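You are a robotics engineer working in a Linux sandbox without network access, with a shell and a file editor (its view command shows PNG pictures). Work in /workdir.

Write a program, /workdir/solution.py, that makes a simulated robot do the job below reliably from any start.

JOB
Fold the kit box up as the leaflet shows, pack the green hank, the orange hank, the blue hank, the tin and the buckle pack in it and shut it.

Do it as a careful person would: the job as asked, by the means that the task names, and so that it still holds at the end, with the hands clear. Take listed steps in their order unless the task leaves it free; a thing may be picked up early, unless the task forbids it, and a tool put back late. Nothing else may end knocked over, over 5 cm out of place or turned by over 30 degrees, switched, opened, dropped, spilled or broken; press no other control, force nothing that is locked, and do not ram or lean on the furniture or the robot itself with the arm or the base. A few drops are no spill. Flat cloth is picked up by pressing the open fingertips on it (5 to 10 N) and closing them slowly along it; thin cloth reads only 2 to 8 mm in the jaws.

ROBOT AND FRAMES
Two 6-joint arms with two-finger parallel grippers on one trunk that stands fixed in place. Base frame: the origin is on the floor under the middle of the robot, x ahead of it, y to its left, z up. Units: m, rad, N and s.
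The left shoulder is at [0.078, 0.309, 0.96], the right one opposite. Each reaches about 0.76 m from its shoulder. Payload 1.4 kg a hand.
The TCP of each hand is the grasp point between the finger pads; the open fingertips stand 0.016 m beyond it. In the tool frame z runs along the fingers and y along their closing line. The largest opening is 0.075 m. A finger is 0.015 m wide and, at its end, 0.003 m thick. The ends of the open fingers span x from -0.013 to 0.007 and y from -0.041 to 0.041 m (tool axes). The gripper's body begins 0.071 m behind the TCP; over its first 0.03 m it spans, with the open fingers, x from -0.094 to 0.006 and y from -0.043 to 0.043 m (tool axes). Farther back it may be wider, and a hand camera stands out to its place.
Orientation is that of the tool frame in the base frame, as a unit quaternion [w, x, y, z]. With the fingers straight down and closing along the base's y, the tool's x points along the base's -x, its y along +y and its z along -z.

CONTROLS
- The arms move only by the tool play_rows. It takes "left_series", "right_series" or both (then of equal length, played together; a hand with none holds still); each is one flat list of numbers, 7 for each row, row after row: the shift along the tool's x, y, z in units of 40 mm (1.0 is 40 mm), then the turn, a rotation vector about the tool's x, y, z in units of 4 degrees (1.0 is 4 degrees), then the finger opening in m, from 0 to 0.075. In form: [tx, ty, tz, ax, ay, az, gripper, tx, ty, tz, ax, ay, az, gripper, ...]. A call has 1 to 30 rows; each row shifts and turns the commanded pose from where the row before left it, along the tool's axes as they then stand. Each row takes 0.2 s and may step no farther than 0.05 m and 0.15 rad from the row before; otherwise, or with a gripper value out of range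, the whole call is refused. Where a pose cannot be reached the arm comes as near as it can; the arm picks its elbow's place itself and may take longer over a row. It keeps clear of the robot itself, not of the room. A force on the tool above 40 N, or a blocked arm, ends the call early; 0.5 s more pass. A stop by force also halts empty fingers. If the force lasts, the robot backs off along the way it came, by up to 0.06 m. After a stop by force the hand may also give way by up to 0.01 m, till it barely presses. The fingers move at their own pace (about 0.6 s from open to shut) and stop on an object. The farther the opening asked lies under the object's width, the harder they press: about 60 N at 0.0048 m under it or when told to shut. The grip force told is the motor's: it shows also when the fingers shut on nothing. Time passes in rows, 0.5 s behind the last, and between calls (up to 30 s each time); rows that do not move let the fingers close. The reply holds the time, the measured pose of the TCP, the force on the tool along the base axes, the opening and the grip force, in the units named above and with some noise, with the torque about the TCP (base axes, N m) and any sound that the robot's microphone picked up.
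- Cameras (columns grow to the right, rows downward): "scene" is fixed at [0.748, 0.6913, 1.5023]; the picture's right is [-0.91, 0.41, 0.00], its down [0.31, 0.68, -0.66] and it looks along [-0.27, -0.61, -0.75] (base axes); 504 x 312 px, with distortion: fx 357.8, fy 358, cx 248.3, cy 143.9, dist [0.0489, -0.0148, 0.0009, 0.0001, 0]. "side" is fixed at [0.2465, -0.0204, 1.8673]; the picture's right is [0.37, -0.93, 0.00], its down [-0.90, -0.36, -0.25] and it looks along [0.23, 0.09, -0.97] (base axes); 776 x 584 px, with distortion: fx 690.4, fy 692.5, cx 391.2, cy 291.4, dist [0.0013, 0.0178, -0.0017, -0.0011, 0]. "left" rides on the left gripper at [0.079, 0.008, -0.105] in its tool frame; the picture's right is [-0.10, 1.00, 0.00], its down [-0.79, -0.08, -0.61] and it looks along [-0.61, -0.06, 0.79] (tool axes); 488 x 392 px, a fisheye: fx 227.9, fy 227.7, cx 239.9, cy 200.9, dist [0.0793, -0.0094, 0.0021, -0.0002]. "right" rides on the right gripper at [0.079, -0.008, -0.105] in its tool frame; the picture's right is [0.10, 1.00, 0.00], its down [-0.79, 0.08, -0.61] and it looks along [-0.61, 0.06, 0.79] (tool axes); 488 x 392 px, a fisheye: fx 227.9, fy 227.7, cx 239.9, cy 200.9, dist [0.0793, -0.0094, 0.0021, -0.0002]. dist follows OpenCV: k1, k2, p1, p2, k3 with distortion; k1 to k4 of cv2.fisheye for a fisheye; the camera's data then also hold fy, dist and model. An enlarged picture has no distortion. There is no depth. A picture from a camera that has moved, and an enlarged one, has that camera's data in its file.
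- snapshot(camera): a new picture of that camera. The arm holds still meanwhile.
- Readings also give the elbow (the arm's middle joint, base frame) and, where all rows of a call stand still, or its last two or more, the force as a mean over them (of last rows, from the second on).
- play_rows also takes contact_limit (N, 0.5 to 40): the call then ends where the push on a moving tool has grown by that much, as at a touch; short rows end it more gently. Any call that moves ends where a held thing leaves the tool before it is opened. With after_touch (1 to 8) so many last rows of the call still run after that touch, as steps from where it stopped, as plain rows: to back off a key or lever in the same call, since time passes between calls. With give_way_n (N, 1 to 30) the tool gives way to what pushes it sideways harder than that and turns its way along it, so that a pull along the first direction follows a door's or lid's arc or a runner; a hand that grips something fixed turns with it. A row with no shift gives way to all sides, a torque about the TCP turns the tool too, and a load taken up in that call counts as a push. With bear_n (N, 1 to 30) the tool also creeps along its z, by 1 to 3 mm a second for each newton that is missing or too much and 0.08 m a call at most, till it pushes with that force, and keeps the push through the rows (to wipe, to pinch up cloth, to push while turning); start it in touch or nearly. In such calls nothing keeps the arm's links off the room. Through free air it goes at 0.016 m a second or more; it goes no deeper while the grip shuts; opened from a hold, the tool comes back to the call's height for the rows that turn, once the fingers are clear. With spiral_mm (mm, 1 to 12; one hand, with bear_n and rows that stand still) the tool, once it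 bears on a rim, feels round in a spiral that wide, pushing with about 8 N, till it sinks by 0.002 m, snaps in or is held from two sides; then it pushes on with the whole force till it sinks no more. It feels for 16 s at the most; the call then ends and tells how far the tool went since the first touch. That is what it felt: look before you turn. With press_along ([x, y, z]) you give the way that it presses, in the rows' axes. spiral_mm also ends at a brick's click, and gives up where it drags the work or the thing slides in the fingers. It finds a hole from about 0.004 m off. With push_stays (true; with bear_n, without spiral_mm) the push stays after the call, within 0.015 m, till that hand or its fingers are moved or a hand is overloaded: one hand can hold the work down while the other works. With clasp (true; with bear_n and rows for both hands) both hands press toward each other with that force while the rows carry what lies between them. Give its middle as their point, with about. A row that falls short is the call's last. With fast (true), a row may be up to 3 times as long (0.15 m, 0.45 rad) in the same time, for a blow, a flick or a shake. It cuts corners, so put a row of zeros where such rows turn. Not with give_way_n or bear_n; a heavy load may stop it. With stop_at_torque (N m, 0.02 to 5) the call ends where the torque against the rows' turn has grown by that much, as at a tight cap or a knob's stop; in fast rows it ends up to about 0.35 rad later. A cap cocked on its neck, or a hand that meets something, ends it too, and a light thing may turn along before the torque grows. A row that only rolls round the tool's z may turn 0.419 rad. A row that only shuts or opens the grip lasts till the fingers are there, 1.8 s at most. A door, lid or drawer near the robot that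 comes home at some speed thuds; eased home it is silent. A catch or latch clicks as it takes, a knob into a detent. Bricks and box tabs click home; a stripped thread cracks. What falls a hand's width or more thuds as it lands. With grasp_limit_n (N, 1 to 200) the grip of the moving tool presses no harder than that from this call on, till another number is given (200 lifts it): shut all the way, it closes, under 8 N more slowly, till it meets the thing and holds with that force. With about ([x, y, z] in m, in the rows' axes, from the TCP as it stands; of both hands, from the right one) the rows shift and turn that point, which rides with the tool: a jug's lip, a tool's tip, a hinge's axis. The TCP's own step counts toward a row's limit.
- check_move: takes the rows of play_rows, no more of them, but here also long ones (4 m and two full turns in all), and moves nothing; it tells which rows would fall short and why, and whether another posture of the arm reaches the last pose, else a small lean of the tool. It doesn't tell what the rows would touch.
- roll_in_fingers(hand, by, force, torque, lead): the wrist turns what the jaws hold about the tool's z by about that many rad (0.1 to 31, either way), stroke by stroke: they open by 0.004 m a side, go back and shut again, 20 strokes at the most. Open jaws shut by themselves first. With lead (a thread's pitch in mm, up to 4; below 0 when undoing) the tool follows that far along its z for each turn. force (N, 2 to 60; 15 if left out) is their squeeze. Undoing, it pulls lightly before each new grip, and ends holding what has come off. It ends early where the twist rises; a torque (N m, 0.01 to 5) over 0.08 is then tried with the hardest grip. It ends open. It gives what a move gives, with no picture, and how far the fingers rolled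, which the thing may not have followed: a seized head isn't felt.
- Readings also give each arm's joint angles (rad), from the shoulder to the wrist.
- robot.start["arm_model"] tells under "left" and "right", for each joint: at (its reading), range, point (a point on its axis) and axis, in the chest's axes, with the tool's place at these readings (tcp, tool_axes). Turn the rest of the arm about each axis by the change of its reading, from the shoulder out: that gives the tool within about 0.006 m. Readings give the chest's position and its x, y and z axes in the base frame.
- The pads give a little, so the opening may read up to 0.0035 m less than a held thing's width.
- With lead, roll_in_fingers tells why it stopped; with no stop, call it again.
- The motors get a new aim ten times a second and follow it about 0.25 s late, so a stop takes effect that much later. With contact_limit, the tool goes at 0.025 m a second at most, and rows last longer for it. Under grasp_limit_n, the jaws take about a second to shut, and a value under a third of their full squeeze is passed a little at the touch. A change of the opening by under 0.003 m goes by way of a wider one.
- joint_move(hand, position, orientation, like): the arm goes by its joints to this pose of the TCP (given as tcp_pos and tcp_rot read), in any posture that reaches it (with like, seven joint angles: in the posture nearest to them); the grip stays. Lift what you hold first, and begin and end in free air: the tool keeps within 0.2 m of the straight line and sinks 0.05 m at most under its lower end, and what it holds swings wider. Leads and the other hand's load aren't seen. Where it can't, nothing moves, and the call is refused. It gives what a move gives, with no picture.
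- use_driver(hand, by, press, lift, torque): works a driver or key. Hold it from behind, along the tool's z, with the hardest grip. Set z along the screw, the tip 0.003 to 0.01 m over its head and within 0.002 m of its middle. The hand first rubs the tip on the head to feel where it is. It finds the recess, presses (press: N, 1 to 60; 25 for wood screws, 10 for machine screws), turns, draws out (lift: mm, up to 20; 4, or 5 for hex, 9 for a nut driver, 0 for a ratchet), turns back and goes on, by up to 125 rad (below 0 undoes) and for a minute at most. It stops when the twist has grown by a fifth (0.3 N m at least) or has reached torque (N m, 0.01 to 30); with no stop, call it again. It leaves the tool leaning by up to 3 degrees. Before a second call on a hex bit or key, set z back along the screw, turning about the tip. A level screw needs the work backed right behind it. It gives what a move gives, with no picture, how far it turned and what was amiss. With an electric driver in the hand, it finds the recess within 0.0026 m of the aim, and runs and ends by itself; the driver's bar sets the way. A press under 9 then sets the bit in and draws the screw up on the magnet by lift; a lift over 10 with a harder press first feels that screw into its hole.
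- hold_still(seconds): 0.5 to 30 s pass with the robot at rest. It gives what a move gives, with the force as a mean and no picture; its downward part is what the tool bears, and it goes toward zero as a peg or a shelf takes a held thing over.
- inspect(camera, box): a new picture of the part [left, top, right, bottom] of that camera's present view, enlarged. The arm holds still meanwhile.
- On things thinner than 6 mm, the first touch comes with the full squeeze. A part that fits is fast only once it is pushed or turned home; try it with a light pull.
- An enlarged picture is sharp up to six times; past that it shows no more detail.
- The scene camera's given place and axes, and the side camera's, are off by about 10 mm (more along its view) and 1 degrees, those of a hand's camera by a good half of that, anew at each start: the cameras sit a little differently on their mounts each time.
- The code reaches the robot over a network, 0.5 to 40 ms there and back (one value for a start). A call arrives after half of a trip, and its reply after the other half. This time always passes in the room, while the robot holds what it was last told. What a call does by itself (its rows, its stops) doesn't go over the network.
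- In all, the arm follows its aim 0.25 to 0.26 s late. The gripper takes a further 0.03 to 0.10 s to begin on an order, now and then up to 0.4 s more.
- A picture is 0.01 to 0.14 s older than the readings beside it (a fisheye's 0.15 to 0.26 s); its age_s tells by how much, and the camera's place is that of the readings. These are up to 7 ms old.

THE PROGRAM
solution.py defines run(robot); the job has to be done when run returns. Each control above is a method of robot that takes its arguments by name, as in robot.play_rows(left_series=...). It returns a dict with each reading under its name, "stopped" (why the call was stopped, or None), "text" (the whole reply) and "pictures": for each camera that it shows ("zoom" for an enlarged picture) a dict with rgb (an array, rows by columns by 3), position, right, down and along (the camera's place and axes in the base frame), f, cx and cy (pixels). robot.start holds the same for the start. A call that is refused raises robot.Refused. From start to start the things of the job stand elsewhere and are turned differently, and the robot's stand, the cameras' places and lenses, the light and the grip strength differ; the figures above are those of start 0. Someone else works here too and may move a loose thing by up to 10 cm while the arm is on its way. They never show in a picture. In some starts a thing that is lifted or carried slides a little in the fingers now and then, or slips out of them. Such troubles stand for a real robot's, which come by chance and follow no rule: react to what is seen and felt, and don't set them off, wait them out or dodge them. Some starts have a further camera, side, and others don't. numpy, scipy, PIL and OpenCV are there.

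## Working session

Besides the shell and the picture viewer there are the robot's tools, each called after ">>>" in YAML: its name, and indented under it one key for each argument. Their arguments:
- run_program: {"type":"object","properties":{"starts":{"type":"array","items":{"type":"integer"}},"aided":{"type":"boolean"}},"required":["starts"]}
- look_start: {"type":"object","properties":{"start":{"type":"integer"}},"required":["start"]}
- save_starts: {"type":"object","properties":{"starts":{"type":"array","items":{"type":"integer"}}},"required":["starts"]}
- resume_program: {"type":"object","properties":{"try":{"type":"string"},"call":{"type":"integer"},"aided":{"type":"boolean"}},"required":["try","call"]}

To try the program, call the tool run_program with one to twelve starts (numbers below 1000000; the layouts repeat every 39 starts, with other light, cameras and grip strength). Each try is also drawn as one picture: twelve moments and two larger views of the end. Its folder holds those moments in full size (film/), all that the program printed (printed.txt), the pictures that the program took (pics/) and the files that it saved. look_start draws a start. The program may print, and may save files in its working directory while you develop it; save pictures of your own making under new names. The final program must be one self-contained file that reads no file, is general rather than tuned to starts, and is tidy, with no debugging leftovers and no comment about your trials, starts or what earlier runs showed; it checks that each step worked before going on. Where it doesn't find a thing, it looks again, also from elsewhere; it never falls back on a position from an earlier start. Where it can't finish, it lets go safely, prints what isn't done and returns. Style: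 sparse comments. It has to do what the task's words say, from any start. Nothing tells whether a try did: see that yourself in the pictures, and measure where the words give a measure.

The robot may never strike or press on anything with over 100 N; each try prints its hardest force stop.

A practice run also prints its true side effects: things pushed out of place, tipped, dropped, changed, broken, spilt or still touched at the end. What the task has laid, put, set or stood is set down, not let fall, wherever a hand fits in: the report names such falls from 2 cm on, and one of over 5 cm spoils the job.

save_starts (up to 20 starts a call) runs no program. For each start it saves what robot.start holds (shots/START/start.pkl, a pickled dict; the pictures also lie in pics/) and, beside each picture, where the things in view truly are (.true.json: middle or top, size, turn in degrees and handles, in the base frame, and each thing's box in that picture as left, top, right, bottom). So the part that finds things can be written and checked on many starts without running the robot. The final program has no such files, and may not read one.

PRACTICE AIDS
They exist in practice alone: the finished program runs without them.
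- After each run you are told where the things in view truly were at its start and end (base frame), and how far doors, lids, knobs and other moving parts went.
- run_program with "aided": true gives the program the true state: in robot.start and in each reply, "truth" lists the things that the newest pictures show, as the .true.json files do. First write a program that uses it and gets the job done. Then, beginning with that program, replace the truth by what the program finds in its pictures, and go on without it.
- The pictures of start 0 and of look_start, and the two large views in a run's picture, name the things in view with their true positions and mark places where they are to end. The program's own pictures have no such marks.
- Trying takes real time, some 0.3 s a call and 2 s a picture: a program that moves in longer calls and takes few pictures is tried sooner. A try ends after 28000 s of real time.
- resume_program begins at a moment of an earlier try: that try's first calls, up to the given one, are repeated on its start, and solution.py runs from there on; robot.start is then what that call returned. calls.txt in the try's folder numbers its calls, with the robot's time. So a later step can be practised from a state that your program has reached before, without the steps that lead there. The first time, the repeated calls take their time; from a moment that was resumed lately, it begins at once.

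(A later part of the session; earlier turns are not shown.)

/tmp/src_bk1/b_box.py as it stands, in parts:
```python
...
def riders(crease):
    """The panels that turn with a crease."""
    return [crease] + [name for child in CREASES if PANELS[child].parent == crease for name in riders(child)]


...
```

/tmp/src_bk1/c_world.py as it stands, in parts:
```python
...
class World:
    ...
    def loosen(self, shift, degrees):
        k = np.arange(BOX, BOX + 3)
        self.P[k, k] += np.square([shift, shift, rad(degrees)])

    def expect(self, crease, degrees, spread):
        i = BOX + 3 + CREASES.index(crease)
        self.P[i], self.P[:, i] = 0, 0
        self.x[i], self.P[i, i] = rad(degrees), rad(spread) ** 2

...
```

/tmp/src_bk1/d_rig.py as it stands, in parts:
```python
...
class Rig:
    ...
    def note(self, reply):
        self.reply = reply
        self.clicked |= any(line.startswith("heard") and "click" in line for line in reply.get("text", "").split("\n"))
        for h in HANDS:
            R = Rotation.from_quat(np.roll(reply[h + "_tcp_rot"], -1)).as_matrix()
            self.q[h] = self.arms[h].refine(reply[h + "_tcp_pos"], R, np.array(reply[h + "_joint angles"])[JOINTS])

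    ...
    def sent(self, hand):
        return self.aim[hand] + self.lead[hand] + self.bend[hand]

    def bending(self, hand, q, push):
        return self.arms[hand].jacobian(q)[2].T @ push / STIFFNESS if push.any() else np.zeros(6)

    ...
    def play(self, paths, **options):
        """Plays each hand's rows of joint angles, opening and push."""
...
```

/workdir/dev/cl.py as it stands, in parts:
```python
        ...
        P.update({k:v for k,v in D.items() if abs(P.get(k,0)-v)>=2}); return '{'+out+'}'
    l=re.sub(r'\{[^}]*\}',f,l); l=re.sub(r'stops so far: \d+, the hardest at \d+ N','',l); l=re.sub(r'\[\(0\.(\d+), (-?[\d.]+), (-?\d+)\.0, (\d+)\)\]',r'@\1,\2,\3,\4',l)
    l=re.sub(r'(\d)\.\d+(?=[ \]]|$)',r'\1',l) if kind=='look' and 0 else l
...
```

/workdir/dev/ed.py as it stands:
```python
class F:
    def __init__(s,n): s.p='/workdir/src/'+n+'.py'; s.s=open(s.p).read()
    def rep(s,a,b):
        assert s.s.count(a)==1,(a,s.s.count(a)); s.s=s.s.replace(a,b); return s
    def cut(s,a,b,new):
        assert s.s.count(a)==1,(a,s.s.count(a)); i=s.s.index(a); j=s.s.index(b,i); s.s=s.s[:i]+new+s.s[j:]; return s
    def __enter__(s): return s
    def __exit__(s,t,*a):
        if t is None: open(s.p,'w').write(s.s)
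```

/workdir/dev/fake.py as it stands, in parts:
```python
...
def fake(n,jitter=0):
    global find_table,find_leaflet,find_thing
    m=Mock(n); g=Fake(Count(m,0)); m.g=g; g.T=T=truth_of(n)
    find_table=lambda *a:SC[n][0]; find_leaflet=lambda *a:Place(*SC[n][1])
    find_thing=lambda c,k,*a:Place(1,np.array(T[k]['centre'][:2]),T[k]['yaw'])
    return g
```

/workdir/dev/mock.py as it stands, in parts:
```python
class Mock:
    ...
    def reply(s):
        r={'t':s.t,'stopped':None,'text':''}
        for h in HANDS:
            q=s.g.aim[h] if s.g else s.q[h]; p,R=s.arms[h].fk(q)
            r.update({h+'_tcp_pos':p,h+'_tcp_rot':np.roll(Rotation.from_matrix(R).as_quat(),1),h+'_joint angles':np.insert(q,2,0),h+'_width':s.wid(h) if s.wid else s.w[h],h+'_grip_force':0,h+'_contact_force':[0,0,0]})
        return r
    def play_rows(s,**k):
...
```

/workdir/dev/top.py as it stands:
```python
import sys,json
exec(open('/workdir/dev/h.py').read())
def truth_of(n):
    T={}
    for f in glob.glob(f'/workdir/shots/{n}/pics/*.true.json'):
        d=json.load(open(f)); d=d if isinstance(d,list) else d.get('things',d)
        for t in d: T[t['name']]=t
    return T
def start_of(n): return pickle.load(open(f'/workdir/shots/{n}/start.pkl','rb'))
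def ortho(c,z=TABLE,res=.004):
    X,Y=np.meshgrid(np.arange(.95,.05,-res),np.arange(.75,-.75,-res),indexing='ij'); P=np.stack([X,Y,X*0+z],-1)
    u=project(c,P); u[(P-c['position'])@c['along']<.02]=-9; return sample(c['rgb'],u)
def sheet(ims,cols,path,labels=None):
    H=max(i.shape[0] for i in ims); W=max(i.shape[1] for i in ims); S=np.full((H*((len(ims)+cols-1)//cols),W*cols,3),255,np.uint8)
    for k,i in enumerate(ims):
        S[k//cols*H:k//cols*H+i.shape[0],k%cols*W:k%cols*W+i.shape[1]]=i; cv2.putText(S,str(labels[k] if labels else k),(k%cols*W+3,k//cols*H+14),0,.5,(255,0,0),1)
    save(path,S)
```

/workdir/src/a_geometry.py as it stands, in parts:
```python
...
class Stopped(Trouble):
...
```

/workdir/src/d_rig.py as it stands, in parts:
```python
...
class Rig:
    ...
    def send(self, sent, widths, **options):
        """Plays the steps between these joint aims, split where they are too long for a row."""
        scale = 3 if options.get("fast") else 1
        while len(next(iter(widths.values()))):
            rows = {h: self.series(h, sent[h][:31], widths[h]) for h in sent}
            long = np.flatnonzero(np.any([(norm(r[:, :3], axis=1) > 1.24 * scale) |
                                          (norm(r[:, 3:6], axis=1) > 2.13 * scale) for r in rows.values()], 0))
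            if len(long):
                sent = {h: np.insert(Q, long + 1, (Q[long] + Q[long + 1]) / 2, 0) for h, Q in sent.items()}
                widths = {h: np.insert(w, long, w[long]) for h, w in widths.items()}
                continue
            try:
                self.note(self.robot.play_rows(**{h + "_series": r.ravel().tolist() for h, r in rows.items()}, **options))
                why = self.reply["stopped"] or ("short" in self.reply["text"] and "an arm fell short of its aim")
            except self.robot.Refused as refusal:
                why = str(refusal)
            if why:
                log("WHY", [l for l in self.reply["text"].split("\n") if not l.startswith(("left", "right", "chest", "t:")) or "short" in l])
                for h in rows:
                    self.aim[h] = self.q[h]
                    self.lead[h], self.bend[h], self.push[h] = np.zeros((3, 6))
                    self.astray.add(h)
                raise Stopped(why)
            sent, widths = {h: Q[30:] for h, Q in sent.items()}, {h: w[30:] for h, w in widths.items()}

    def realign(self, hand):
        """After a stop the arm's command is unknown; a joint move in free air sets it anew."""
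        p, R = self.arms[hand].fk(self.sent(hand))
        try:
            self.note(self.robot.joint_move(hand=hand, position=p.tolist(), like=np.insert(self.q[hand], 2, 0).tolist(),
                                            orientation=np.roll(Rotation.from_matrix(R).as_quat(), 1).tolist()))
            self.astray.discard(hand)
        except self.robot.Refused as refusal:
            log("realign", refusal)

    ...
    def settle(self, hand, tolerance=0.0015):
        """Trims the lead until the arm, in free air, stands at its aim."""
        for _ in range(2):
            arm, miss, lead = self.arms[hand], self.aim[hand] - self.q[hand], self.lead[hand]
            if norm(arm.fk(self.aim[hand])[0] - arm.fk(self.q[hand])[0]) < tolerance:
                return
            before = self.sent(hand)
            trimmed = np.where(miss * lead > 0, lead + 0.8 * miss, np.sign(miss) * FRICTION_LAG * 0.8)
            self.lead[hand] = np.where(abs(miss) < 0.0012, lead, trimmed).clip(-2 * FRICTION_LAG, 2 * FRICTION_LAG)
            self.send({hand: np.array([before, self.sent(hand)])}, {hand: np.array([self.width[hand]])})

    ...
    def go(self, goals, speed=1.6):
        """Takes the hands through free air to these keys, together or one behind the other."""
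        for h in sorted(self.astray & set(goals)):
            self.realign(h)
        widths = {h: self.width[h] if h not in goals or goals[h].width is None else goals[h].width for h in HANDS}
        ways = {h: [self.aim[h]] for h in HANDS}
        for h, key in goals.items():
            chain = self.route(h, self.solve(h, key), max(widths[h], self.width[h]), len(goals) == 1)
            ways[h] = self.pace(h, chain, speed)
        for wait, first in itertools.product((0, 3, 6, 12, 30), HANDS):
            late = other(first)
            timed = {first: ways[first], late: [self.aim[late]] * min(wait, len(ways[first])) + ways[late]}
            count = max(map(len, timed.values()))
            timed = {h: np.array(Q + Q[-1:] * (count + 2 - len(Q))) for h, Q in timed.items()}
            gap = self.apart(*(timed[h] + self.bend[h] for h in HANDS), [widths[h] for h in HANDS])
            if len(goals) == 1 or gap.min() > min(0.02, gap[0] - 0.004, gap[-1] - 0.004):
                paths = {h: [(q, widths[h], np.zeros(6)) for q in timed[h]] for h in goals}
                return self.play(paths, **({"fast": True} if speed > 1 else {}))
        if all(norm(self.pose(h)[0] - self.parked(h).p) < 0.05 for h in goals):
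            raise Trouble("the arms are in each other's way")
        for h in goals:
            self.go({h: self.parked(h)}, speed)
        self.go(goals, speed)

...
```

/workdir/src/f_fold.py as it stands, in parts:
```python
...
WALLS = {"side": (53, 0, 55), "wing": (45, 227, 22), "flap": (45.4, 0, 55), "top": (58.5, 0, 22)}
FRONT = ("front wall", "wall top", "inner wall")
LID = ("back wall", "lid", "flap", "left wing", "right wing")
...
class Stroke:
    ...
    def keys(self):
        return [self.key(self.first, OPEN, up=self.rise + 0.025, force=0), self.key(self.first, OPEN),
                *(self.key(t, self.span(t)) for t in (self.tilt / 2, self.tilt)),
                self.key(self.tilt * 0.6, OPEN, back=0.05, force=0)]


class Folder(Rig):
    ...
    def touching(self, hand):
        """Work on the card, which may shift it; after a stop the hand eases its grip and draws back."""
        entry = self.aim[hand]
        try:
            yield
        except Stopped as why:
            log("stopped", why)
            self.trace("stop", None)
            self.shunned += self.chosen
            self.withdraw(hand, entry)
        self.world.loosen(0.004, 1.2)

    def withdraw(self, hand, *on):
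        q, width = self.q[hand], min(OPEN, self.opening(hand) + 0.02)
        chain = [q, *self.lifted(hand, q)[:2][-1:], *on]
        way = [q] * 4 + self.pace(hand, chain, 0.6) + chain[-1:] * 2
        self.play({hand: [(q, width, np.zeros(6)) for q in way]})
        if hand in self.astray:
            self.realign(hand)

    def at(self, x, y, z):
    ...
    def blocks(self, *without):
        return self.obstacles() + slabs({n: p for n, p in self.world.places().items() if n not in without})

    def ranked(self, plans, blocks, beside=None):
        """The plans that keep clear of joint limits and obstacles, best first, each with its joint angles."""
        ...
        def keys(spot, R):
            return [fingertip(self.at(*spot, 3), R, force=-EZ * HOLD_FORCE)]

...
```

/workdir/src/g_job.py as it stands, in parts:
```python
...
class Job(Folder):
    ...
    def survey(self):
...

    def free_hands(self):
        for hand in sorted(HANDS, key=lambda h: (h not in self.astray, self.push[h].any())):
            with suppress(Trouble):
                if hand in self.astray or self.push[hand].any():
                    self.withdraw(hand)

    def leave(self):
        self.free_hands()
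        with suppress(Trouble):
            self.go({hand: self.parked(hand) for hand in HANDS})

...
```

```bash
cd /workdir; grep -h -E "^overfold|over [0-9]+ |^[0-9]+ stop " runs/085_start*/log.txt runs/08[0-2]*/log.txt | sed -E 's/\{[^}]*\}//; s/stops so far.*//' | cut -c1-200; echo; python3 dev/cl.py 085_start17 340 470 '^keep|look'
```

```text
overfold right side 152 left 1.54 1
126 stop L tip 84 45 33 | miss 0 0 -0 | F 1 1 2 | w 0.3 g 0 R tip -24 -41 4 | miss 5 -4 -1 | F 1 1 -0 | w 0.1 g 0 
overfold left side 152 right 0.56 -1
191 over 151 L tip 22 53 -1 | miss -3 -8 4 | F 4 -1 20 | w 0.4 g 0 R tip 10 -38 63 | miss -80 -17 -40 | F -2 -1 1 | w 0.1 g 0 
overfold left side 165.17804263197505 right 0.89 -1
213 over 164 L tip 22 54 -1 | miss -3 -8 4 | F 2 -1 19 | w 0.4 g 0 R tip -19 -59 26 | miss -47 4 -11 | F -2 0 1 | w 0.1 g 0 
overfold right side 152 right 0.9 -1
109 over 152 L tip -9 116 -2 | miss 8 -2 5 | F -0 0 19 | w 0.0 g 38 R tip 63 -56 22 | miss 6 1 1 | F 7 -0 10 | w 0.0 g 0  [(0.401, -0.081, -1.0, 0)]
overfold right side 162.19696221972166 right 0.42 -1
131 over 165 L tip -6 114 -2 | miss 8 -1 5 | F 0 1 20 | w 0.0 g 39 R tip 56 -54 14 | miss 11 -1 3 | F 10 -0 19 | w 0.0 g 0  [(0.4, -0.081, -1.0, 0)]
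overfold left side 152 right 0.28 -1
206 over 153 L tip -3 117 -2 | miss 2 -2 5 | F 1 1 18 | w 0.0 g 38 R tip -65 -56 20 | miss -4 1 3 | F -10 -1 12 | w 0.1 g 0  [(0.428, -0.076, 5.0, 0)]
overfold left side 100 right 0.34 -1
355 over 87 L tip -4 113 -2 | miss 3 1 5 | F -1 1 18 | w 0.1 g 0 R tip -103 -57 38 | miss 4 2 -0 | F -9 -1 3 | w 0.3 g 4  [(0.43, -0.066, 5.0, 0)]
435 stop L tip -49 41 4 | miss 3 -2 -1 | F 0 1 1 | w 0.1 g 0 R tip -73 -91 13 | miss 0 0 -0 | F 1 0 -2 | w 43.7 g 0 stopped in row 16 (right hand): the held thing left the tool; the commanded pose is 
overfold left side 152 left 0.91 -1
130 stop L tip -89 -54 30 | miss 0 -0 0 | F -1 -1 0 | w 0.0 g 0 R tip 6 109 5 | miss -8 4 -2 | F -4 -1 -0 | w 0.0 g 39 
overfold left side 166.0 left 0.95 -1
175 stop L tip -106 -49 21 | miss -0 0 -0 | F -2 1 -0 | w 0.0 g 16 R tip 22 43 4 | miss -4 2 -1 | F -4 -2 -1 | w 0.0 g 39 
overfold left side 176 left 0.61 -1
200 over 172 L tip -65 -55 7 | miss 1 -0 2 | F -4 -2 24 | w 0.1 g 11 R tip 16 42 4 | miss -5 1 -1 | F -3 -1 -1 | w 0.0 g 39 
overfold right side 152 left 0.28 -1
269 over 165 L tip 44 -51 17 | miss 26 -4 6 | F 3 -2 2 | w 0.4 g 0 R tip -13 97 13 | miss 14 17 -10 | F -0 -0 1 | w 0.0 g 39 
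overfold right side 172.87145538211993 left 0.22 -1
283 over 179 L tip 53 -53 3 | miss 12 -2 8 | F 3 -2 5 | w 0.5 g 0 R tip -12 97 12 | miss 13 17 -9 | F 1 0 2 | w 0.0 g 39 
overfold right side 152 left 1.7 1
107 stop L tip 94 47 34 | miss -0 -0 0 | F 1 0 1 | w 0.3 g 26 R tip -23 -43 6 | miss 4 -2 -3 | F 1 1 1 | w 0.0 g 0 
135 stop L tip -119 -51 23 | miss 0 0 -0 | F 4 -3 -0 | w 59.5 g 0 R tip -82 -327 215 | miss -8 6 -0 | F 0 0 0 | w 0.0 g 0 
overfold left side 152 right 0.37 -1
267 over 152 L tip 19 47 1 | miss 2 -2 2 | F -4 1 21 | w 0.0 g 26 R tip 10 -39 62 | miss -79 -16 -39 | F -3 -1 2 | w 0.1 g 45 
overfold left side 165.59903639519928 right 0.4 -1
328 over 164 L tip 18 44 1 | miss 3 -0 2 | F -4 2 21 | w 0.0 g 3 R tip -1 -42 30 | miss -65 -13 -15 | F -3 -2 2 | w 0.0 g 12 

/workdir/runs/085_start17
341 ear left L tip 88 96 84 miss 3 -2 2 F -0 0 -2 w 44.3 g 0 {Rbe=97 Rs=89} @425,-0.068,3,0
341 KEEP right back ear L tip 88 96 84 miss 3 -2 2 F -0 0 -2 w 44.3 g 0 R tip -7 -111 -2 miss 6 -0 5 F -3 -1 20 w 0.3 g 4 {} @425,-0.068,3,0
overfold left side 100 right 0.34 -1
355 over 87 L tip -4 113 -2 miss 3 1 5 F -1 1 18 w 0.1 g 0 R tip -103 -57 38 miss 4 2 -0 F -9 -1 3 w 0.3 g 4 {Ls=92} @43,-0.066,5,0
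358 after R tip -151 -49 81 miss 1 -1 -0 F -1 -1 -2 w 0.3 g 4 {Ls=88} @43,-0.066,5,0
lift right (0, 1, 0, 52)
373 pinched L tip -50 32 -1 miss 5 -2 4 F -1 1 19 w 0.1 g 0 R tip -2 -157 24 miss 2 -2 3 F -5 2 2 w 2.6 g 34 {} @43,-0.066,5,0
377 lift L tip -50 32 -1 miss 6 -2 4 F -0 1 20 w 0.1 g 0 R tip -2 -94 86 miss 2 15 5 F -6 -6 -2 w 2.6 g 33 {I=24 F=70} @43,-0.066,5,0
380 lifted R tip -0 -150 117 miss 0 0 1 F -0 0 -2 w 50.0 g 0 {I=39 T=4 F=34} @43,-0.066,5,0
380 KEEP lifted L tip -50 32 -1 miss 6 -2 4 F -1 1 20 w 0.1 g 0 R tip -0 -150 117 miss 0 0 1 F -0 0 -2 w 50.0 g 0 {} @43,-0.066,5,0
roll right (-55, 1, 0, 55) 1.71
395 roll R tip -56 -73 37 miss 1 -0 -3 F -4 -3 10 w 44.9 g 1 {Lfe=100 Lbe=91 I=103 T=17 F=77 Ls=92} @429,-0.066,5,0
398 pinch R tip -56 -69 40 miss 1 -9 -16 F -1 -7 11 w 39.2 g 51 {I=124 T=-4 F=82} @429,-0.066,5,0
decide [np.float64(0.38), np.float64(0.65)]
401 rolled R tip -55 -76 72 miss -0 1 1 F -7 -1 -0 w 59.1 g 0 {Lfe=97 I=65 Ls=88 T=4 F=36} @429,-0.066,5,0
roll right (-55, 1, 0, 55) 1.73
409 roll R tip -56 -74 40 miss 1 0 -6 F -5 -5 14 w 46.1 g 20 {Lfe=100 I=115 F=67 Ls=92 Rfe=100} @429,-0.066,5,0
412 pinch R tip -56 -63 54 miss 1 -15 -30 F -3 -10 15 w 46.0 g 54 {Lfe=112 I=122 T=-7 F=76 B=5 Rfe=112} @429,-0.065,5,5
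decide [np.float64(0.32), np.float64(0.67)]
416 rolled R tip -53 -81 74 miss -2 0 -1 F -2 -1 1 w 66.1 g 0 {I=70 Lfe=97 Ls=88 T=3 F=42 Rfe=96} @429,-0.064,5,0
roll right (-55, 1, 15, 55) 2.27
422 roll R tip -53 -74 40 miss -2 0 -6 F -4 -1 11 w 44.3 g 2 {Lfe=99 I=111 T=8 F=72 Ls=92} @429,-0.064,5,0
424 pinch R tip -53 -67 51 miss -2 -11 -27 F -3 -8 11 w 41.8 g 55 {I=125 T=-6 F=76} @429,-0.064,5,4
decide [np.float64(0.3), np.float64(0.66)]
428 rolled R tip -52 -80 74 miss -2 0 -1 F -8 -3 -0 w 61.5 g 0 {I=78 Lfe=97 Ls=88 T=3 F=38} @43,-0.063,5,0
roll right (-55, 1, -15, 55) 2.4
WHY ['stopped in row 16 (right hand): the held thing left the tool; the commanded pose is now the measured one']
stopped stopped in row 16 (right hand): the held thing left the tool; the commanded pose is now the measured one
435 stop L tip -49 41 4 miss 3 -2 -1 F 0 1 1 w 0.1 g 0 R tip -73 -91 13 miss 0 0 -0 F 1 0 -2 w 43.7 g 0 stopped in row 16 (right hand): the held thing left the tool; the commanded pose is now the measured one {Lfe=87 F=47 I=72} @4
decide [np.float64(0.62), np.float64(0.77)]
439 rolled R tip -65 -173 95 miss -2 1 1 F -4 1 0 w 63.6 g 0 {F=42 Rs=92} @43,-0.062,5,0
roll right (-55, 1, -28, 55) 2.75
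446 roll R tip -68 -94 17 miss 13 21 17 F -2 -4 4 w 51.3 g 54 {Lfe=84 F=37 I=108} @428,-0.062,4,0
448 pinch R tip -67 -95 16 miss 12 17 8 F -5 -4 3 w 51.0 g 53 {Lfe=90 F=47 I=116} @428,-0.061,4,0
decide [np.float64(0.33), np.float64(0.62)]
453 rolled R tip -53 -79 73 miss -0 1 0 F -7 -3 -0 w 71.0 g 0 {I=72 F=42} @428,-0.061,4,0
roll right (-55, 1, 0, 55) 2.75
460 roll R tip -57 -71 38 miss 2 -2 -4 F -3 -5 12 w 48.1 g 22 {Lfe=93 I=117 F=69 Ls=90} @428,-0.061,4,0
462 pinch R tip -57 -63 51 miss 2 -15 -27 F -2 -8 14 w 46.7 g 48 {Lfe=100 I=124 T=-6 F=75 Ls=92} @428,-0.06,4,5
decide [np.float64(0.42), np.float64(0.64)]
466 rolled R tip -53 -83 73 miss -1 1 -0 F -7 -2 1 w 66.8 g 0 {I=73 Ls=88 Lfe=97 F=42} @428,-0.045,3,0
roll right (-55, 1, 0, 65) 2.6
```

```bash
cd /workdir; cp -r src /tmp/src_bk2; git init -q . 2>/dev/null; which git; cat dev/d1.py dev/dry.py dev/lib.py; python3 dev/cl.py 082_start24 395 440 '^keep|look'
```

```text
import sys
exec(open('/workdir/dev/fake.py').read())
for n in map(int,sys.argv[1:]):
    LOG=open('/tmp/dry/%d.log'%n,'w')
    t=time.time(); g=fake(n); res='ok'
    try:
        for f in (g.survey,g.bend_inner_wall,g.raise_sides,g.fold_ears,g.close_front,g.fold_lid,g.pack,g.shut,g.leave): f()
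    except Trouble as e: res='FAILED '+str(e)
    LOG.close(); L=open('/tmp/dry/%d.log'%n).read()
    print(n,res,'home',(g.home*[1e3,1e3,57.3]).round(),'t %.0f'%g.reply['t'],'cpu %.0f'%(time.time()-t),sorted(set(l[8:] for l in L.split('\n') if l.startswith('TROUBLE'))),flush=True)
import sys,os
exec(open('/workdir/solution.py').read()); exec(open('/workdir/dev/mock.py').read())
os.makedirs('/tmp/dry',exist_ok=True); os.chdir('/tmp/dry')
World.fit=lambda *a,**k:100; World.see_fingertips=lambda *a:None; full=lambda g,t,*a:state(g,t); show=peek=spy=zoomhand=lambda *a,**k:None
if len(sys.argv)>2:
    def resume(robot,run,cls,n=0):
        d,x,P,mod=pickle.load(open(glob.glob(f'/workdir/runs/{run}*/st/{sys.argv[2]}.pkl')[0],'rb'))
        g=cls(Count(robot,n)); g.__dict__.update(d); g.world.x,g.world.P=x,P; robot.g=g
        for h in HANDS: robot.pose[h]=g.arms[h].fk(g.sent(h))
        return g
m=Mock(int(sys.argv[1])); t=time.time(); run(m); print('t',m.t,'calls',m.n,'cpu',time.time()-t)
import glob
for _f in sorted(glob.glob('/workdir/src/*.py')): exec(compile(open(_f).read(),_f,'exec'))
np.set_printoptions(precision=3, suppress=True, linewidth=200)
/workdir/runs/082_start24which: no git in (/usr/local/sbin:/usr/local/bin:/usr/sbin:/usr/bin:/sbin:/bin)
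```

```bash
cd /workdir; cat dev/fake.py; python3 dev/cl.py 082_start24 0 999 '^keep|look' | tail -14; grep -h -A3 "^overfold right side" /tmp/dry/1.log | head
```

```text
# dry run of the whole job on a layout, with perfect perception
import sys,os
exec(open('/workdir/dev/top.py').read()); exec(open('/workdir/dev/mock.py').read())
os.makedirs('/tmp/dry',exist_ok=True); os.chdir('/tmp/dry')
World.fit=lambda *a,**k:1; World.see_fingertips=lambda *a:None; World.clash=lambda *a:0; World.gauge=lambda w,v,n,A:(w.angles()[n],99); show=lambda *a,**k:None; keep=lambda *a:None
SC=pickle.load(open('/workdir/dev/scenes.pkl','rb')) if os.path.exists('/workdir/dev/scenes.pkl') else {}
class Fake(Dev):
    shut_at=.0085
    def seen(s,*a): pass
    def record(s,*a): pass
    def opening(s,h): return max(s.reply[h+'_width'],s.shut_at)
    def trace(s,tag,h,*a):
        if a and isinstance(a[0],Stroke): k=a[0]; log('  stroke',h,k.name,'flip',k.flip,'lean',k.lean,'tilt',k.tilt,'along',k.along)
        if tag.startswith('KEEP'): log(tag,'%.0f'%s.reply['t'])
        if tag=='press': s.clicked=True
    def wall_angle(s,*a): return super().wall_angle(*a)+7
    def locate_box(s,*a):
        if s.home is None: b=s.T['kit box']; s.world.put([*b['centre'][:2],rad(b['yaw'])],0,0)
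        return True
    def fetch(s,name):
        s.shut_at=THINGS[name][1]; super().fetch(name)
    def set_down(s,hand,name,key):
        super().set_down(hand,name,key); s.T[name]={'centre':key.p+key.R[:,2]*TIP,'yaw':deg(np.arctan2(key.R[1,1],key.R[0,1]))+90}
def fake(n,jitter=0):
    global find_table,find_leaflet,find_thing
    m=Mock(n); g=Fake(Count(m,0)); m.g=g; g.T=T=truth_of(n)
    find_table=lambda *a:SC[n][0]; find_leaflet=lambda *a:Place(*SC[n][1])
    find_thing=lambda c,k,*a:Place(1,np.array(T[k]['centre'][:2]),T[k]['yaw'])
    return g
/workdir/runs/082_start24
from /workdir/runs/078_start24/st/335.1.pkl 335.4
(-55, 1, 0, 55)
340 roll L tip -4 33 2 miss 2 -1 1 F -2 1 21 w 0.0 g 3 R tip -56 -127 73 miss 1 -2 2 F 2 -2 -2 w 49.8 g 0 {I=29 T=8 Lbe=98 Lfe=96 Rbe=98 F=62 Ls=84 Rs=84} @403,-0.051,1,0
341 roll L tip -4 33 2 miss 2 -1 1 F -2 0 21 w 0.0 g 3 R tip -57 -78 65 miss 2 -3 -1 F 0 -2 3 w 55.7 g 0 {T=12 I=39 F=91} @403,-0.051,1,0
342 roll L tip -4 33 2 miss 2 -1 1 F -1 0 21 w 0.0 g 3 R tip -57 -71 55 miss 2 -2 -1 F -1 -3 5 w 55.6 g 0 {Lfe=98 T=18 I=52} @403,-0.051,1,0
344 roll L tip -4 33 2 miss 2 -1 1 F -2 1 21 w 0.0 g 3 R tip -57 -70 45 miss 2 -2 1 F -4 -2 6 w 54.5 g 0 {Lfe=100 T=21 I=72} @403,-0.051,1,0
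345 roll L tip -4 33 2 miss 2 -1 1 F -2 1 22 w 0.0 g 3 R tip -57 -74 26 miss 2 2 8 F -3 -1 6 w 41.8 g 1 {Lfe=90 I=116 Rs=86} @403,-0.051,1,0
346 roll L tip -4 33 2 miss 2 -1 1 F -2 0 22 w 0.0 g 3 R tip -56 -72 26 miss 1 -3 4 F -1 1 8 w 26.6 g 19 {I=119 T=26} @403,-0.051,1,0
348 pinch L tip -4 33 2 miss 2 -1 1 F -1 0 21 w 0.0 g 3 R tip -56 -79 24 miss 1 1 0 F -1 1 4 w 8.5 g 44 {I=123 T=56 Ls=87 Rs=88} @403,-0.051,1,0
351 heel L tip -3 32 2 miss 2 -1 1 F -1 0 20 w 0.0 g 3 R tip -56 -81 28 miss 1 3 -3 F -8 -3 2 w 9.8 g 7 {I=120} @404,-0.052,1,0
352 press L tip -3 32 2 miss 2 -1 1 F -2 1 20 w 0.0 g 4 R tip -57 -81 26 miss 2 3 -6 F -5 -1 14 w 9.8 g 7 {} @404,-0.052,1,0
354 press L tip -3 32 2 miss 2 -1 1 F -1 0 21 w 0.0 g 3 R tip -56 -81 24 miss 1 3 -4 F -3 -2 23 w 9.6 g 5 {I=117 T=62} @404,-0.052,1,0
355 press L tip -3 32 2 miss 2 -1 1 F -1 2 20 w 0.0 g 4 R tip -58 -82 21 miss 3 4 -1 F 3 1 28 w 9.7 g 6 heard: click, click {I=99 T=81 Ls=89} @404,-0.052,1,0
overfold right side 152 right 1.68 -1
overfold right side 161.20645373507796 right 1.91 -1
KEEP right side 82
  stroke right left side flip 1 lean 0 tilt 34 along -1
overfold left side 152 right 0.29 -1
```

```bash
cd /workdir; cat > /tmp/e1.py <<'EOF'
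exec(open('/workdir/dev/ed.py').read())
with F('d_rig') as f:
    f.cut('''            try:
                self.note(self.robot.play_rows(''','''            sent, widths = {h: Q[30:]''','''            try:
                self.note(self.robot.play_rows(**{h + "_series": r.ravel().tolist() for h, r in rows.items()}, **options))
            except self.robot.Refused as refusal:
                self.halt(rows, refusal)
            if self.reply["stopped"]:
                self.halt(HANDS, self.reply["stopped"])
            if "short" in self.reply["text"]:
                self.halt(rows, "an arm fell short of its aim")
''')
    f.rep('''    def realign(self, hand):''','''    def halt(self, hands, why):
        log("WHY", [l for l in self.reply["text"].split("\\n") if not l.startswith(("left", "right", "chest", "t:")) or "short" in l])
        for h in hands:
            self.aim[h] = self.q[h]
            self.lead[h], self.bend[h], self.push[h] = np.zeros((3, 6))
            self.astray.add(h)
        raise Stopped(why)

    def miss(self, hand):
        """How far the tool stands from its aim."""
        return norm(self.arms[hand].fk(self.aim[hand])[0] - self.arms[hand].fk(self.q[hand])[0])

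    def realign(self, hand):''')
    f.rep('''            arm, miss, lead = self.arms[hand], self.aim[hand] - self.q[hand], self.lead[hand]
            if norm(arm.fk(self.aim[hand])[0] - arm.fk(self.q[hand])[0]) < tolerance:
                return
            before = self.sent(hand)
''','''            if self.miss(hand) < tolerance:
                return
            before, miss, lead = self.sent(hand), self.aim[hand] - self.q[hand], self.lead[hand]
''')
    f.rep('''                return self.play(paths, **({"fast": True} if speed > 1 else {}))
''','''                self.play(paths, **({"fast": True} if speed > 1 else {}))
                return [self.realign(h) for h in goals if self.miss(h) > 0.014]
''')
with F('f_fold') as f:
    f.rep('''            self.withdraw(hand, entry)
        self.world.loosen(0.004, 1.2)
''','''            self.withdraw(hand, entry)
            self.free_hands()
            self.world.loosen(0.015, 5)
        self.world.loosen(0.004, 1.2)

    def free_hands(self):
        for hand in sorted(HANDS, key=lambda h: (h not in self.astray, self.push[h].any())):
            with suppress(Trouble):
                if hand in self.astray or self.push[hand].any():
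                    self.withdraw(hand)
''')
with F('g_job') as f:
    f.cut('    def free_hands(self):','    def leave(self):','')
EOF
python3 /tmp/e1.py
cat > /tmp/q1.py <<'EOF'
exec(open('/workdir/dev/fake.py').read())
LOG=open('/dev/null','w')
for n,pl in ((1,(.414,.016,4)),(17,(.40,-.08,0)),(4,(.45,-.04,0))):
    g=fake(n); g.survey(); g.world.put([pl[0],pl[1],rad(pl[2])],0,0); g.world.expect('right side',22,1); g.world.expect('inner wall',25,1)
    for name in SIDES[::-1]:
        g.world.expect(name,22,1)
        plans=[Plan(lean/25+.2*abs(along),hand,partial(g.overfold_keys,name,152,along,R)) for hand in HANDS for lean,R in STANCES for along in (0,-1,1)]
        print(n,name)
        for p,Q in itertools.islice(g.ranked(plans,g.blocks(*riders(name))),8):
            R=p.keys.args[3]; k=p.keys(6)[-5]
            print('  %.2f'%p.cost,p.hand,p.keys.args[2],'z',R[:,2].round(2),'y',R[:,1].round(1),'q',deg(Q[0,-5]).round(),'bend',deg(g.bending(p.hand,Q[0,-5],k.push)).round())
        g.world.expect(name,87,1)
EOF
python3 /tmp/q1.py
```

```text
1 right side
  1.05 left 1 z [ 0.26 -0.   -0.97] y [ 0.8 -0.5  0.2] q [ 37.  46.  90.  31.  99. -84.] bend [  1.   5.   4.  12. -10.   2.]
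  1.15 left 1 z [ 0.26 -0.   -0.97] y [-0.8  0.5 -0.2] q [25. 44. 91. 31. 96. 85.] bend [ 1.  5.  4. 14. -3. -2.]
  1.38 left 0 z [ 0.5  -0.   -0.87] y [ 0.9 -0.   0.5] q [ 44.  51.  86.  21. 110. -50.] bend [  2.   5.   4.  11. -11.   3.]
  1.43 left 0 z [ 0.5  -0.   -0.87] y [ 0.7 -0.5  0.4] q [ 45.  49.  93.  16. 111. -79.] bend [  2.   5.   4.  12. -11.   3.]
  1.46 left 0 z [ 0.5  -0.   -0.87] y [-0.4  0.9 -0.3] q [ 35.  45.  93.  17. 107.  61.] bend [ 2.  5.  4. 15. -6. -2.]
  1.55 left 1 z [ 0.5  -0.   -0.87] y [ 0.9 -0.   0.5] q [ 39.  43. 101.  12. 108. -55.] bend [  1.   5.   4.  13. -10.   3.]
  1.55 left 1 z [ 0.5  -0.   -0.87] y [ 0.  1. -0.] q [ 31.  41.  99.  14. 105.  28.] bend [ 1.  5.  4. 15. -6.  0.]
  1.55 left 1 z [ 0.5  -0.   -0.87] y [0.8 0.5 0.4] q [ 37.  44.  97.  15. 108. -27.] bend [ 1.  5.  4. 13. -9.  3.]
1 left side
  0.15 left 0 z [ 0.  0. -1.] y [ 1. -0.  0.] q [ 49.  48.  84.  48.  90. -41.] bend [-2.  3.  1. -9.  4. -2.]
  0.15 right 0 z [ 0.  0. -1.] y [-1.  0.  0.] q [ 51.  51.  77.  51.  90. -39.] bend [ -2.   3.   0. -10.   4.  -2.]
  0.34 right -1 z [ 0.  0. -1.] y [-1.  0.  0.] q [ 46.  43.  92.  45.  90. -44.] bend [ -1.   3.   0. -11.   3.  -2.]
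  0.36 left -1 z [ 0.  0. -1.] y [ 1. -0.  0.] q [ 53.  58.  64.  58.  90. -37.] bend [-2.  3.  1. -9.  5. -2.]
  0.44 left 1 z [ 0.  0. -1.] y [ 1. -0.  0.] q [ 45.  40.  99.  41.  90. -45.] bend [ -1.   2.   0. -10.   4.  -2.]
  0.47 right 1 z [ 0.  0. -1.] y [-1.  0.  0.] q [ 56.  62.  57.  61.  90. -34.] bend [ -2.   3.   1. -10.   5.  -2.]
  0.71 right -1 z [ 0.  0. -1.] y [-0.9  0.5  0. ] q [ 43.  46.  88.  46.  90. -17.] bend [ -1.   3.   0. -12.   4.  -2.]
  0.72 left 0 z [-0.26  0.   -0.97] y [ 0.8  0.5 -0.2] q [ 43.  63.  58.  70.  80. -18.] bend [ -2.   3.   0. -14.   7.  -2.]
17 right side
  0.84 right 0 z [ 0.26 -0.   -0.97] y [-0.8 -0.5 -0.2] q [ 37.  44.  94.  30.  99. -84.] bend [ 1.  5.  4. 12. -9.  2.]
  0.95 right 0 z [ 0.26 -0.   -0.97] y [0.8 0.5 0.2] q [25. 42. 95. 29. 96. 85.] bend [ 1.  5.  4. 14. -2. -2.]
  0.96 right -1 z [ 0.26 -0.   -0.97] y [-1.   0.  -0.3] q [ 30.  42.  97.  28.  97. -61.] bend [ 1.  5.  4. 12. -8.  3.]
  0.97 right -1 z [ 0.26 -0.   -0.97] y [-0.8  0.5 -0.2] q [ 28.  44.  92.  31.  97. -33.] bend [ 1.  5.  4. 12. -7.  2.]
  1.03 right -1 z [ 0.26 -0.   -0.97] y [0.5 0.9 0.1] q [20. 41. 95. 29. 95. 49.] bend [ 1.  5.  4. 13. -2. -1.]
  1.06 right -1 z [ 0.26 -0.   -0.97] y [-0.8 -0.5 -0.2] q [ 31.  39. 104.  24.  98. -90.] bend [ 1.  5.  4. 13. -8.  2.]
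  1.08 right -1 z [ 0.    0.26 -0.97] y [-0.9 -0.5 -0.1] q [ 22.  42.  94.  39.  76. -98.] bend [ 1.  5.  4. 13. -3.  2.]
  1.13 right -1 z [ 0.26 -0.   -0.97] y [0.8 0.5 0.2] q [ 18.  38. 102.  25.  95.  78.] bend [ 1.  5.  5. 15. -1. -2.]
17 left side
  0.70 right 0 z [-0.26  0.   -0.97] y [-0.8  0.5  0.2] q [ 37.  50.  83.  59.  81. -24.] bend [ -1.   2.  -0. -16.   6.  -2.]
  0.71 right 0 z [-0.26  0.   -0.97] y [-1.   0.   0.3] q [ 40.  47.  88.  57.  80. -51.] bend [ -1.   2.  -0. -14.   5.  -3.]
  0.92 right -1 z [-0.26  0.   -0.97] y [-0.8  0.5  0.2] q [ 31.  44.  94.  54.  82. -30.] bend [ -1.   2.  -1. -16.   4.  -2.]
  0.92 right 1 z [-0.26  0.   -0.97] y [-0.8  0.5  0.2] q [ 43.  57.  69.  65.  80. -18.] bend [ -2.   3.  -0. -15.   7.  -2.]
  0.93 right -1 z [-0.26  0.   -0.97] y [-1.   0.   0.3] q [ 33.  41.  99.  53.  82. -58.] bend [ -1.   2.  -1. -15.   4.  -3.]
  0.93 right 1 z [-0.26  0.   -0.97] y [-1.   0.   0.3] q [ 45.  54.  74.  63.  79. -46.] bend [ -2.   3.   0. -14.   6.  -3.]
  0.93 left 1 z [-0.26  0.   -0.97] y [ 0.8  0.5 -0.2] q [ 47.  67.  49.  74.  79. -14.] bend [ -2.   3.   0. -14.   8.  -2.]
  0.94 left 1 z [-0.26  0.   -0.97] y [ 1.  -0.  -0.3] q [ 49.  63.  55.  71.  79. -42.] bend [ -2.   3.   0. -13.   7.  -3.]
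4 right side
  1.44 right 0 z [ 0.5  -0.   -0.87] y [-0.8 -0.5 -0.4] q [ 40.  51.  89.  17. 109. -84.] bend [  1.   5.   4.  14. -10.   3.]
  1.56 right 0 z [ 0.5  -0.   -0.87] y [0.8 0.5 0.4] q [ 30.  46.  94.  14. 104.  86.] bend [ 1.  6.  5. 18. -4. -3.]
  1.57 right -1 z [ 0.5  -0.   -0.87] y [-0.9  0.  -0.5] q [ 34.  47.  94.  13. 106. -60.] bend [ 1.  5.  4. 14. -9.  3.]
  1.64 right -1 z [ 0.5  -0.   -0.87] y [0.4 0.9 0.3] q [ 25.  43.  96.  13. 102.  52.] bend [ 1.  6.  5. 17. -4. -2.]
  1.66 right -1 z [ 0.5  -0.   -0.87] y [-0.8 -0.5 -0.4] q [ 35.  45. 101.   9. 107. -89.] bend [ 1.  5.  4. 15. -9.  3.]
  1.74 right -1 z [ 0.5  -0.   -0.87] y [0.8 0.5 0.4] q [ 23.  41. 102.   8. 101.  80.] bend [ 1.  6.  5. 18. -3. -3.]
  1.92 right -1 z [ 0.5  -0.   -0.87] y [-0.7  0.5 -0.4] q [ 32.  48.  90.  17. 105. -31.] bend [ 1.  5.  4. 14. -8.  3.]
  2.36 right -1 z [ 0.5  -0.   -0.87] y [ 0.  1. -0.] q [ 27.  46.  91.  16. 103.  24.] bend [ 1.  5.  5. 16. -5.  0.]
4 left side
  0.11 right 0 z [ 0.  0. -1.] y [-0.9  0.5  0. ] q [ 41.  51.  78.  51.  90. -19.] bend [ -1.   3.   0. -12.   4.  -2.]
  0.12 right 0 z [ 0.  0. -1.] y [-1.  0.  0.] q [ 44.  48.  83.  49.  90. -46.] bend [ -1.   3.   0. -11.   3.  -2.]
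  0.14 left 0 z [ 0.  0. -1.] y [0.9 0.5 0. ] q [ 48.  66.  48.  66.  90. -12.] bend [ -2.   3.   1. -11.   5.  -2.]
  0.15 left 0 z [ 0.  0. -1.] y [ 1. -0.  0.] q [ 50.  63.  55.  62.  90. -40.] bend [ -2.   3.   1. -10.   4.  -2.]
  0.15 right 0 z [ 0.  0. -1.] y [-0.9 -0.5  0. ] q [ 45.  44.  90.  45.  90. -75.] bend [-1.  3.  0. -9.  3. -2.]
  0.15 left 0 z [ 0.  0. -1.] y [ 0.9 -0.5  0. ] q [ 52.  58.  65.  57.  90. -68.] bend [-2.  3.  1. -8.  3. -2.]
  0.31 right -1 z [ 0.  0. -1.] y [-0.9  0.5  0. ] q [ 35.  44.  91.  45.  90. -25.] bend [ -1.   2.  -0. -12.   3.  -2.]
  0.31 right 0 z [ 0.  0. -1.] y [-0.5  0.9  0. ] q [38. 52. 77. 52. 90.  8.] bend [ -1.   3.   0. -12.   5.  -1.]
```

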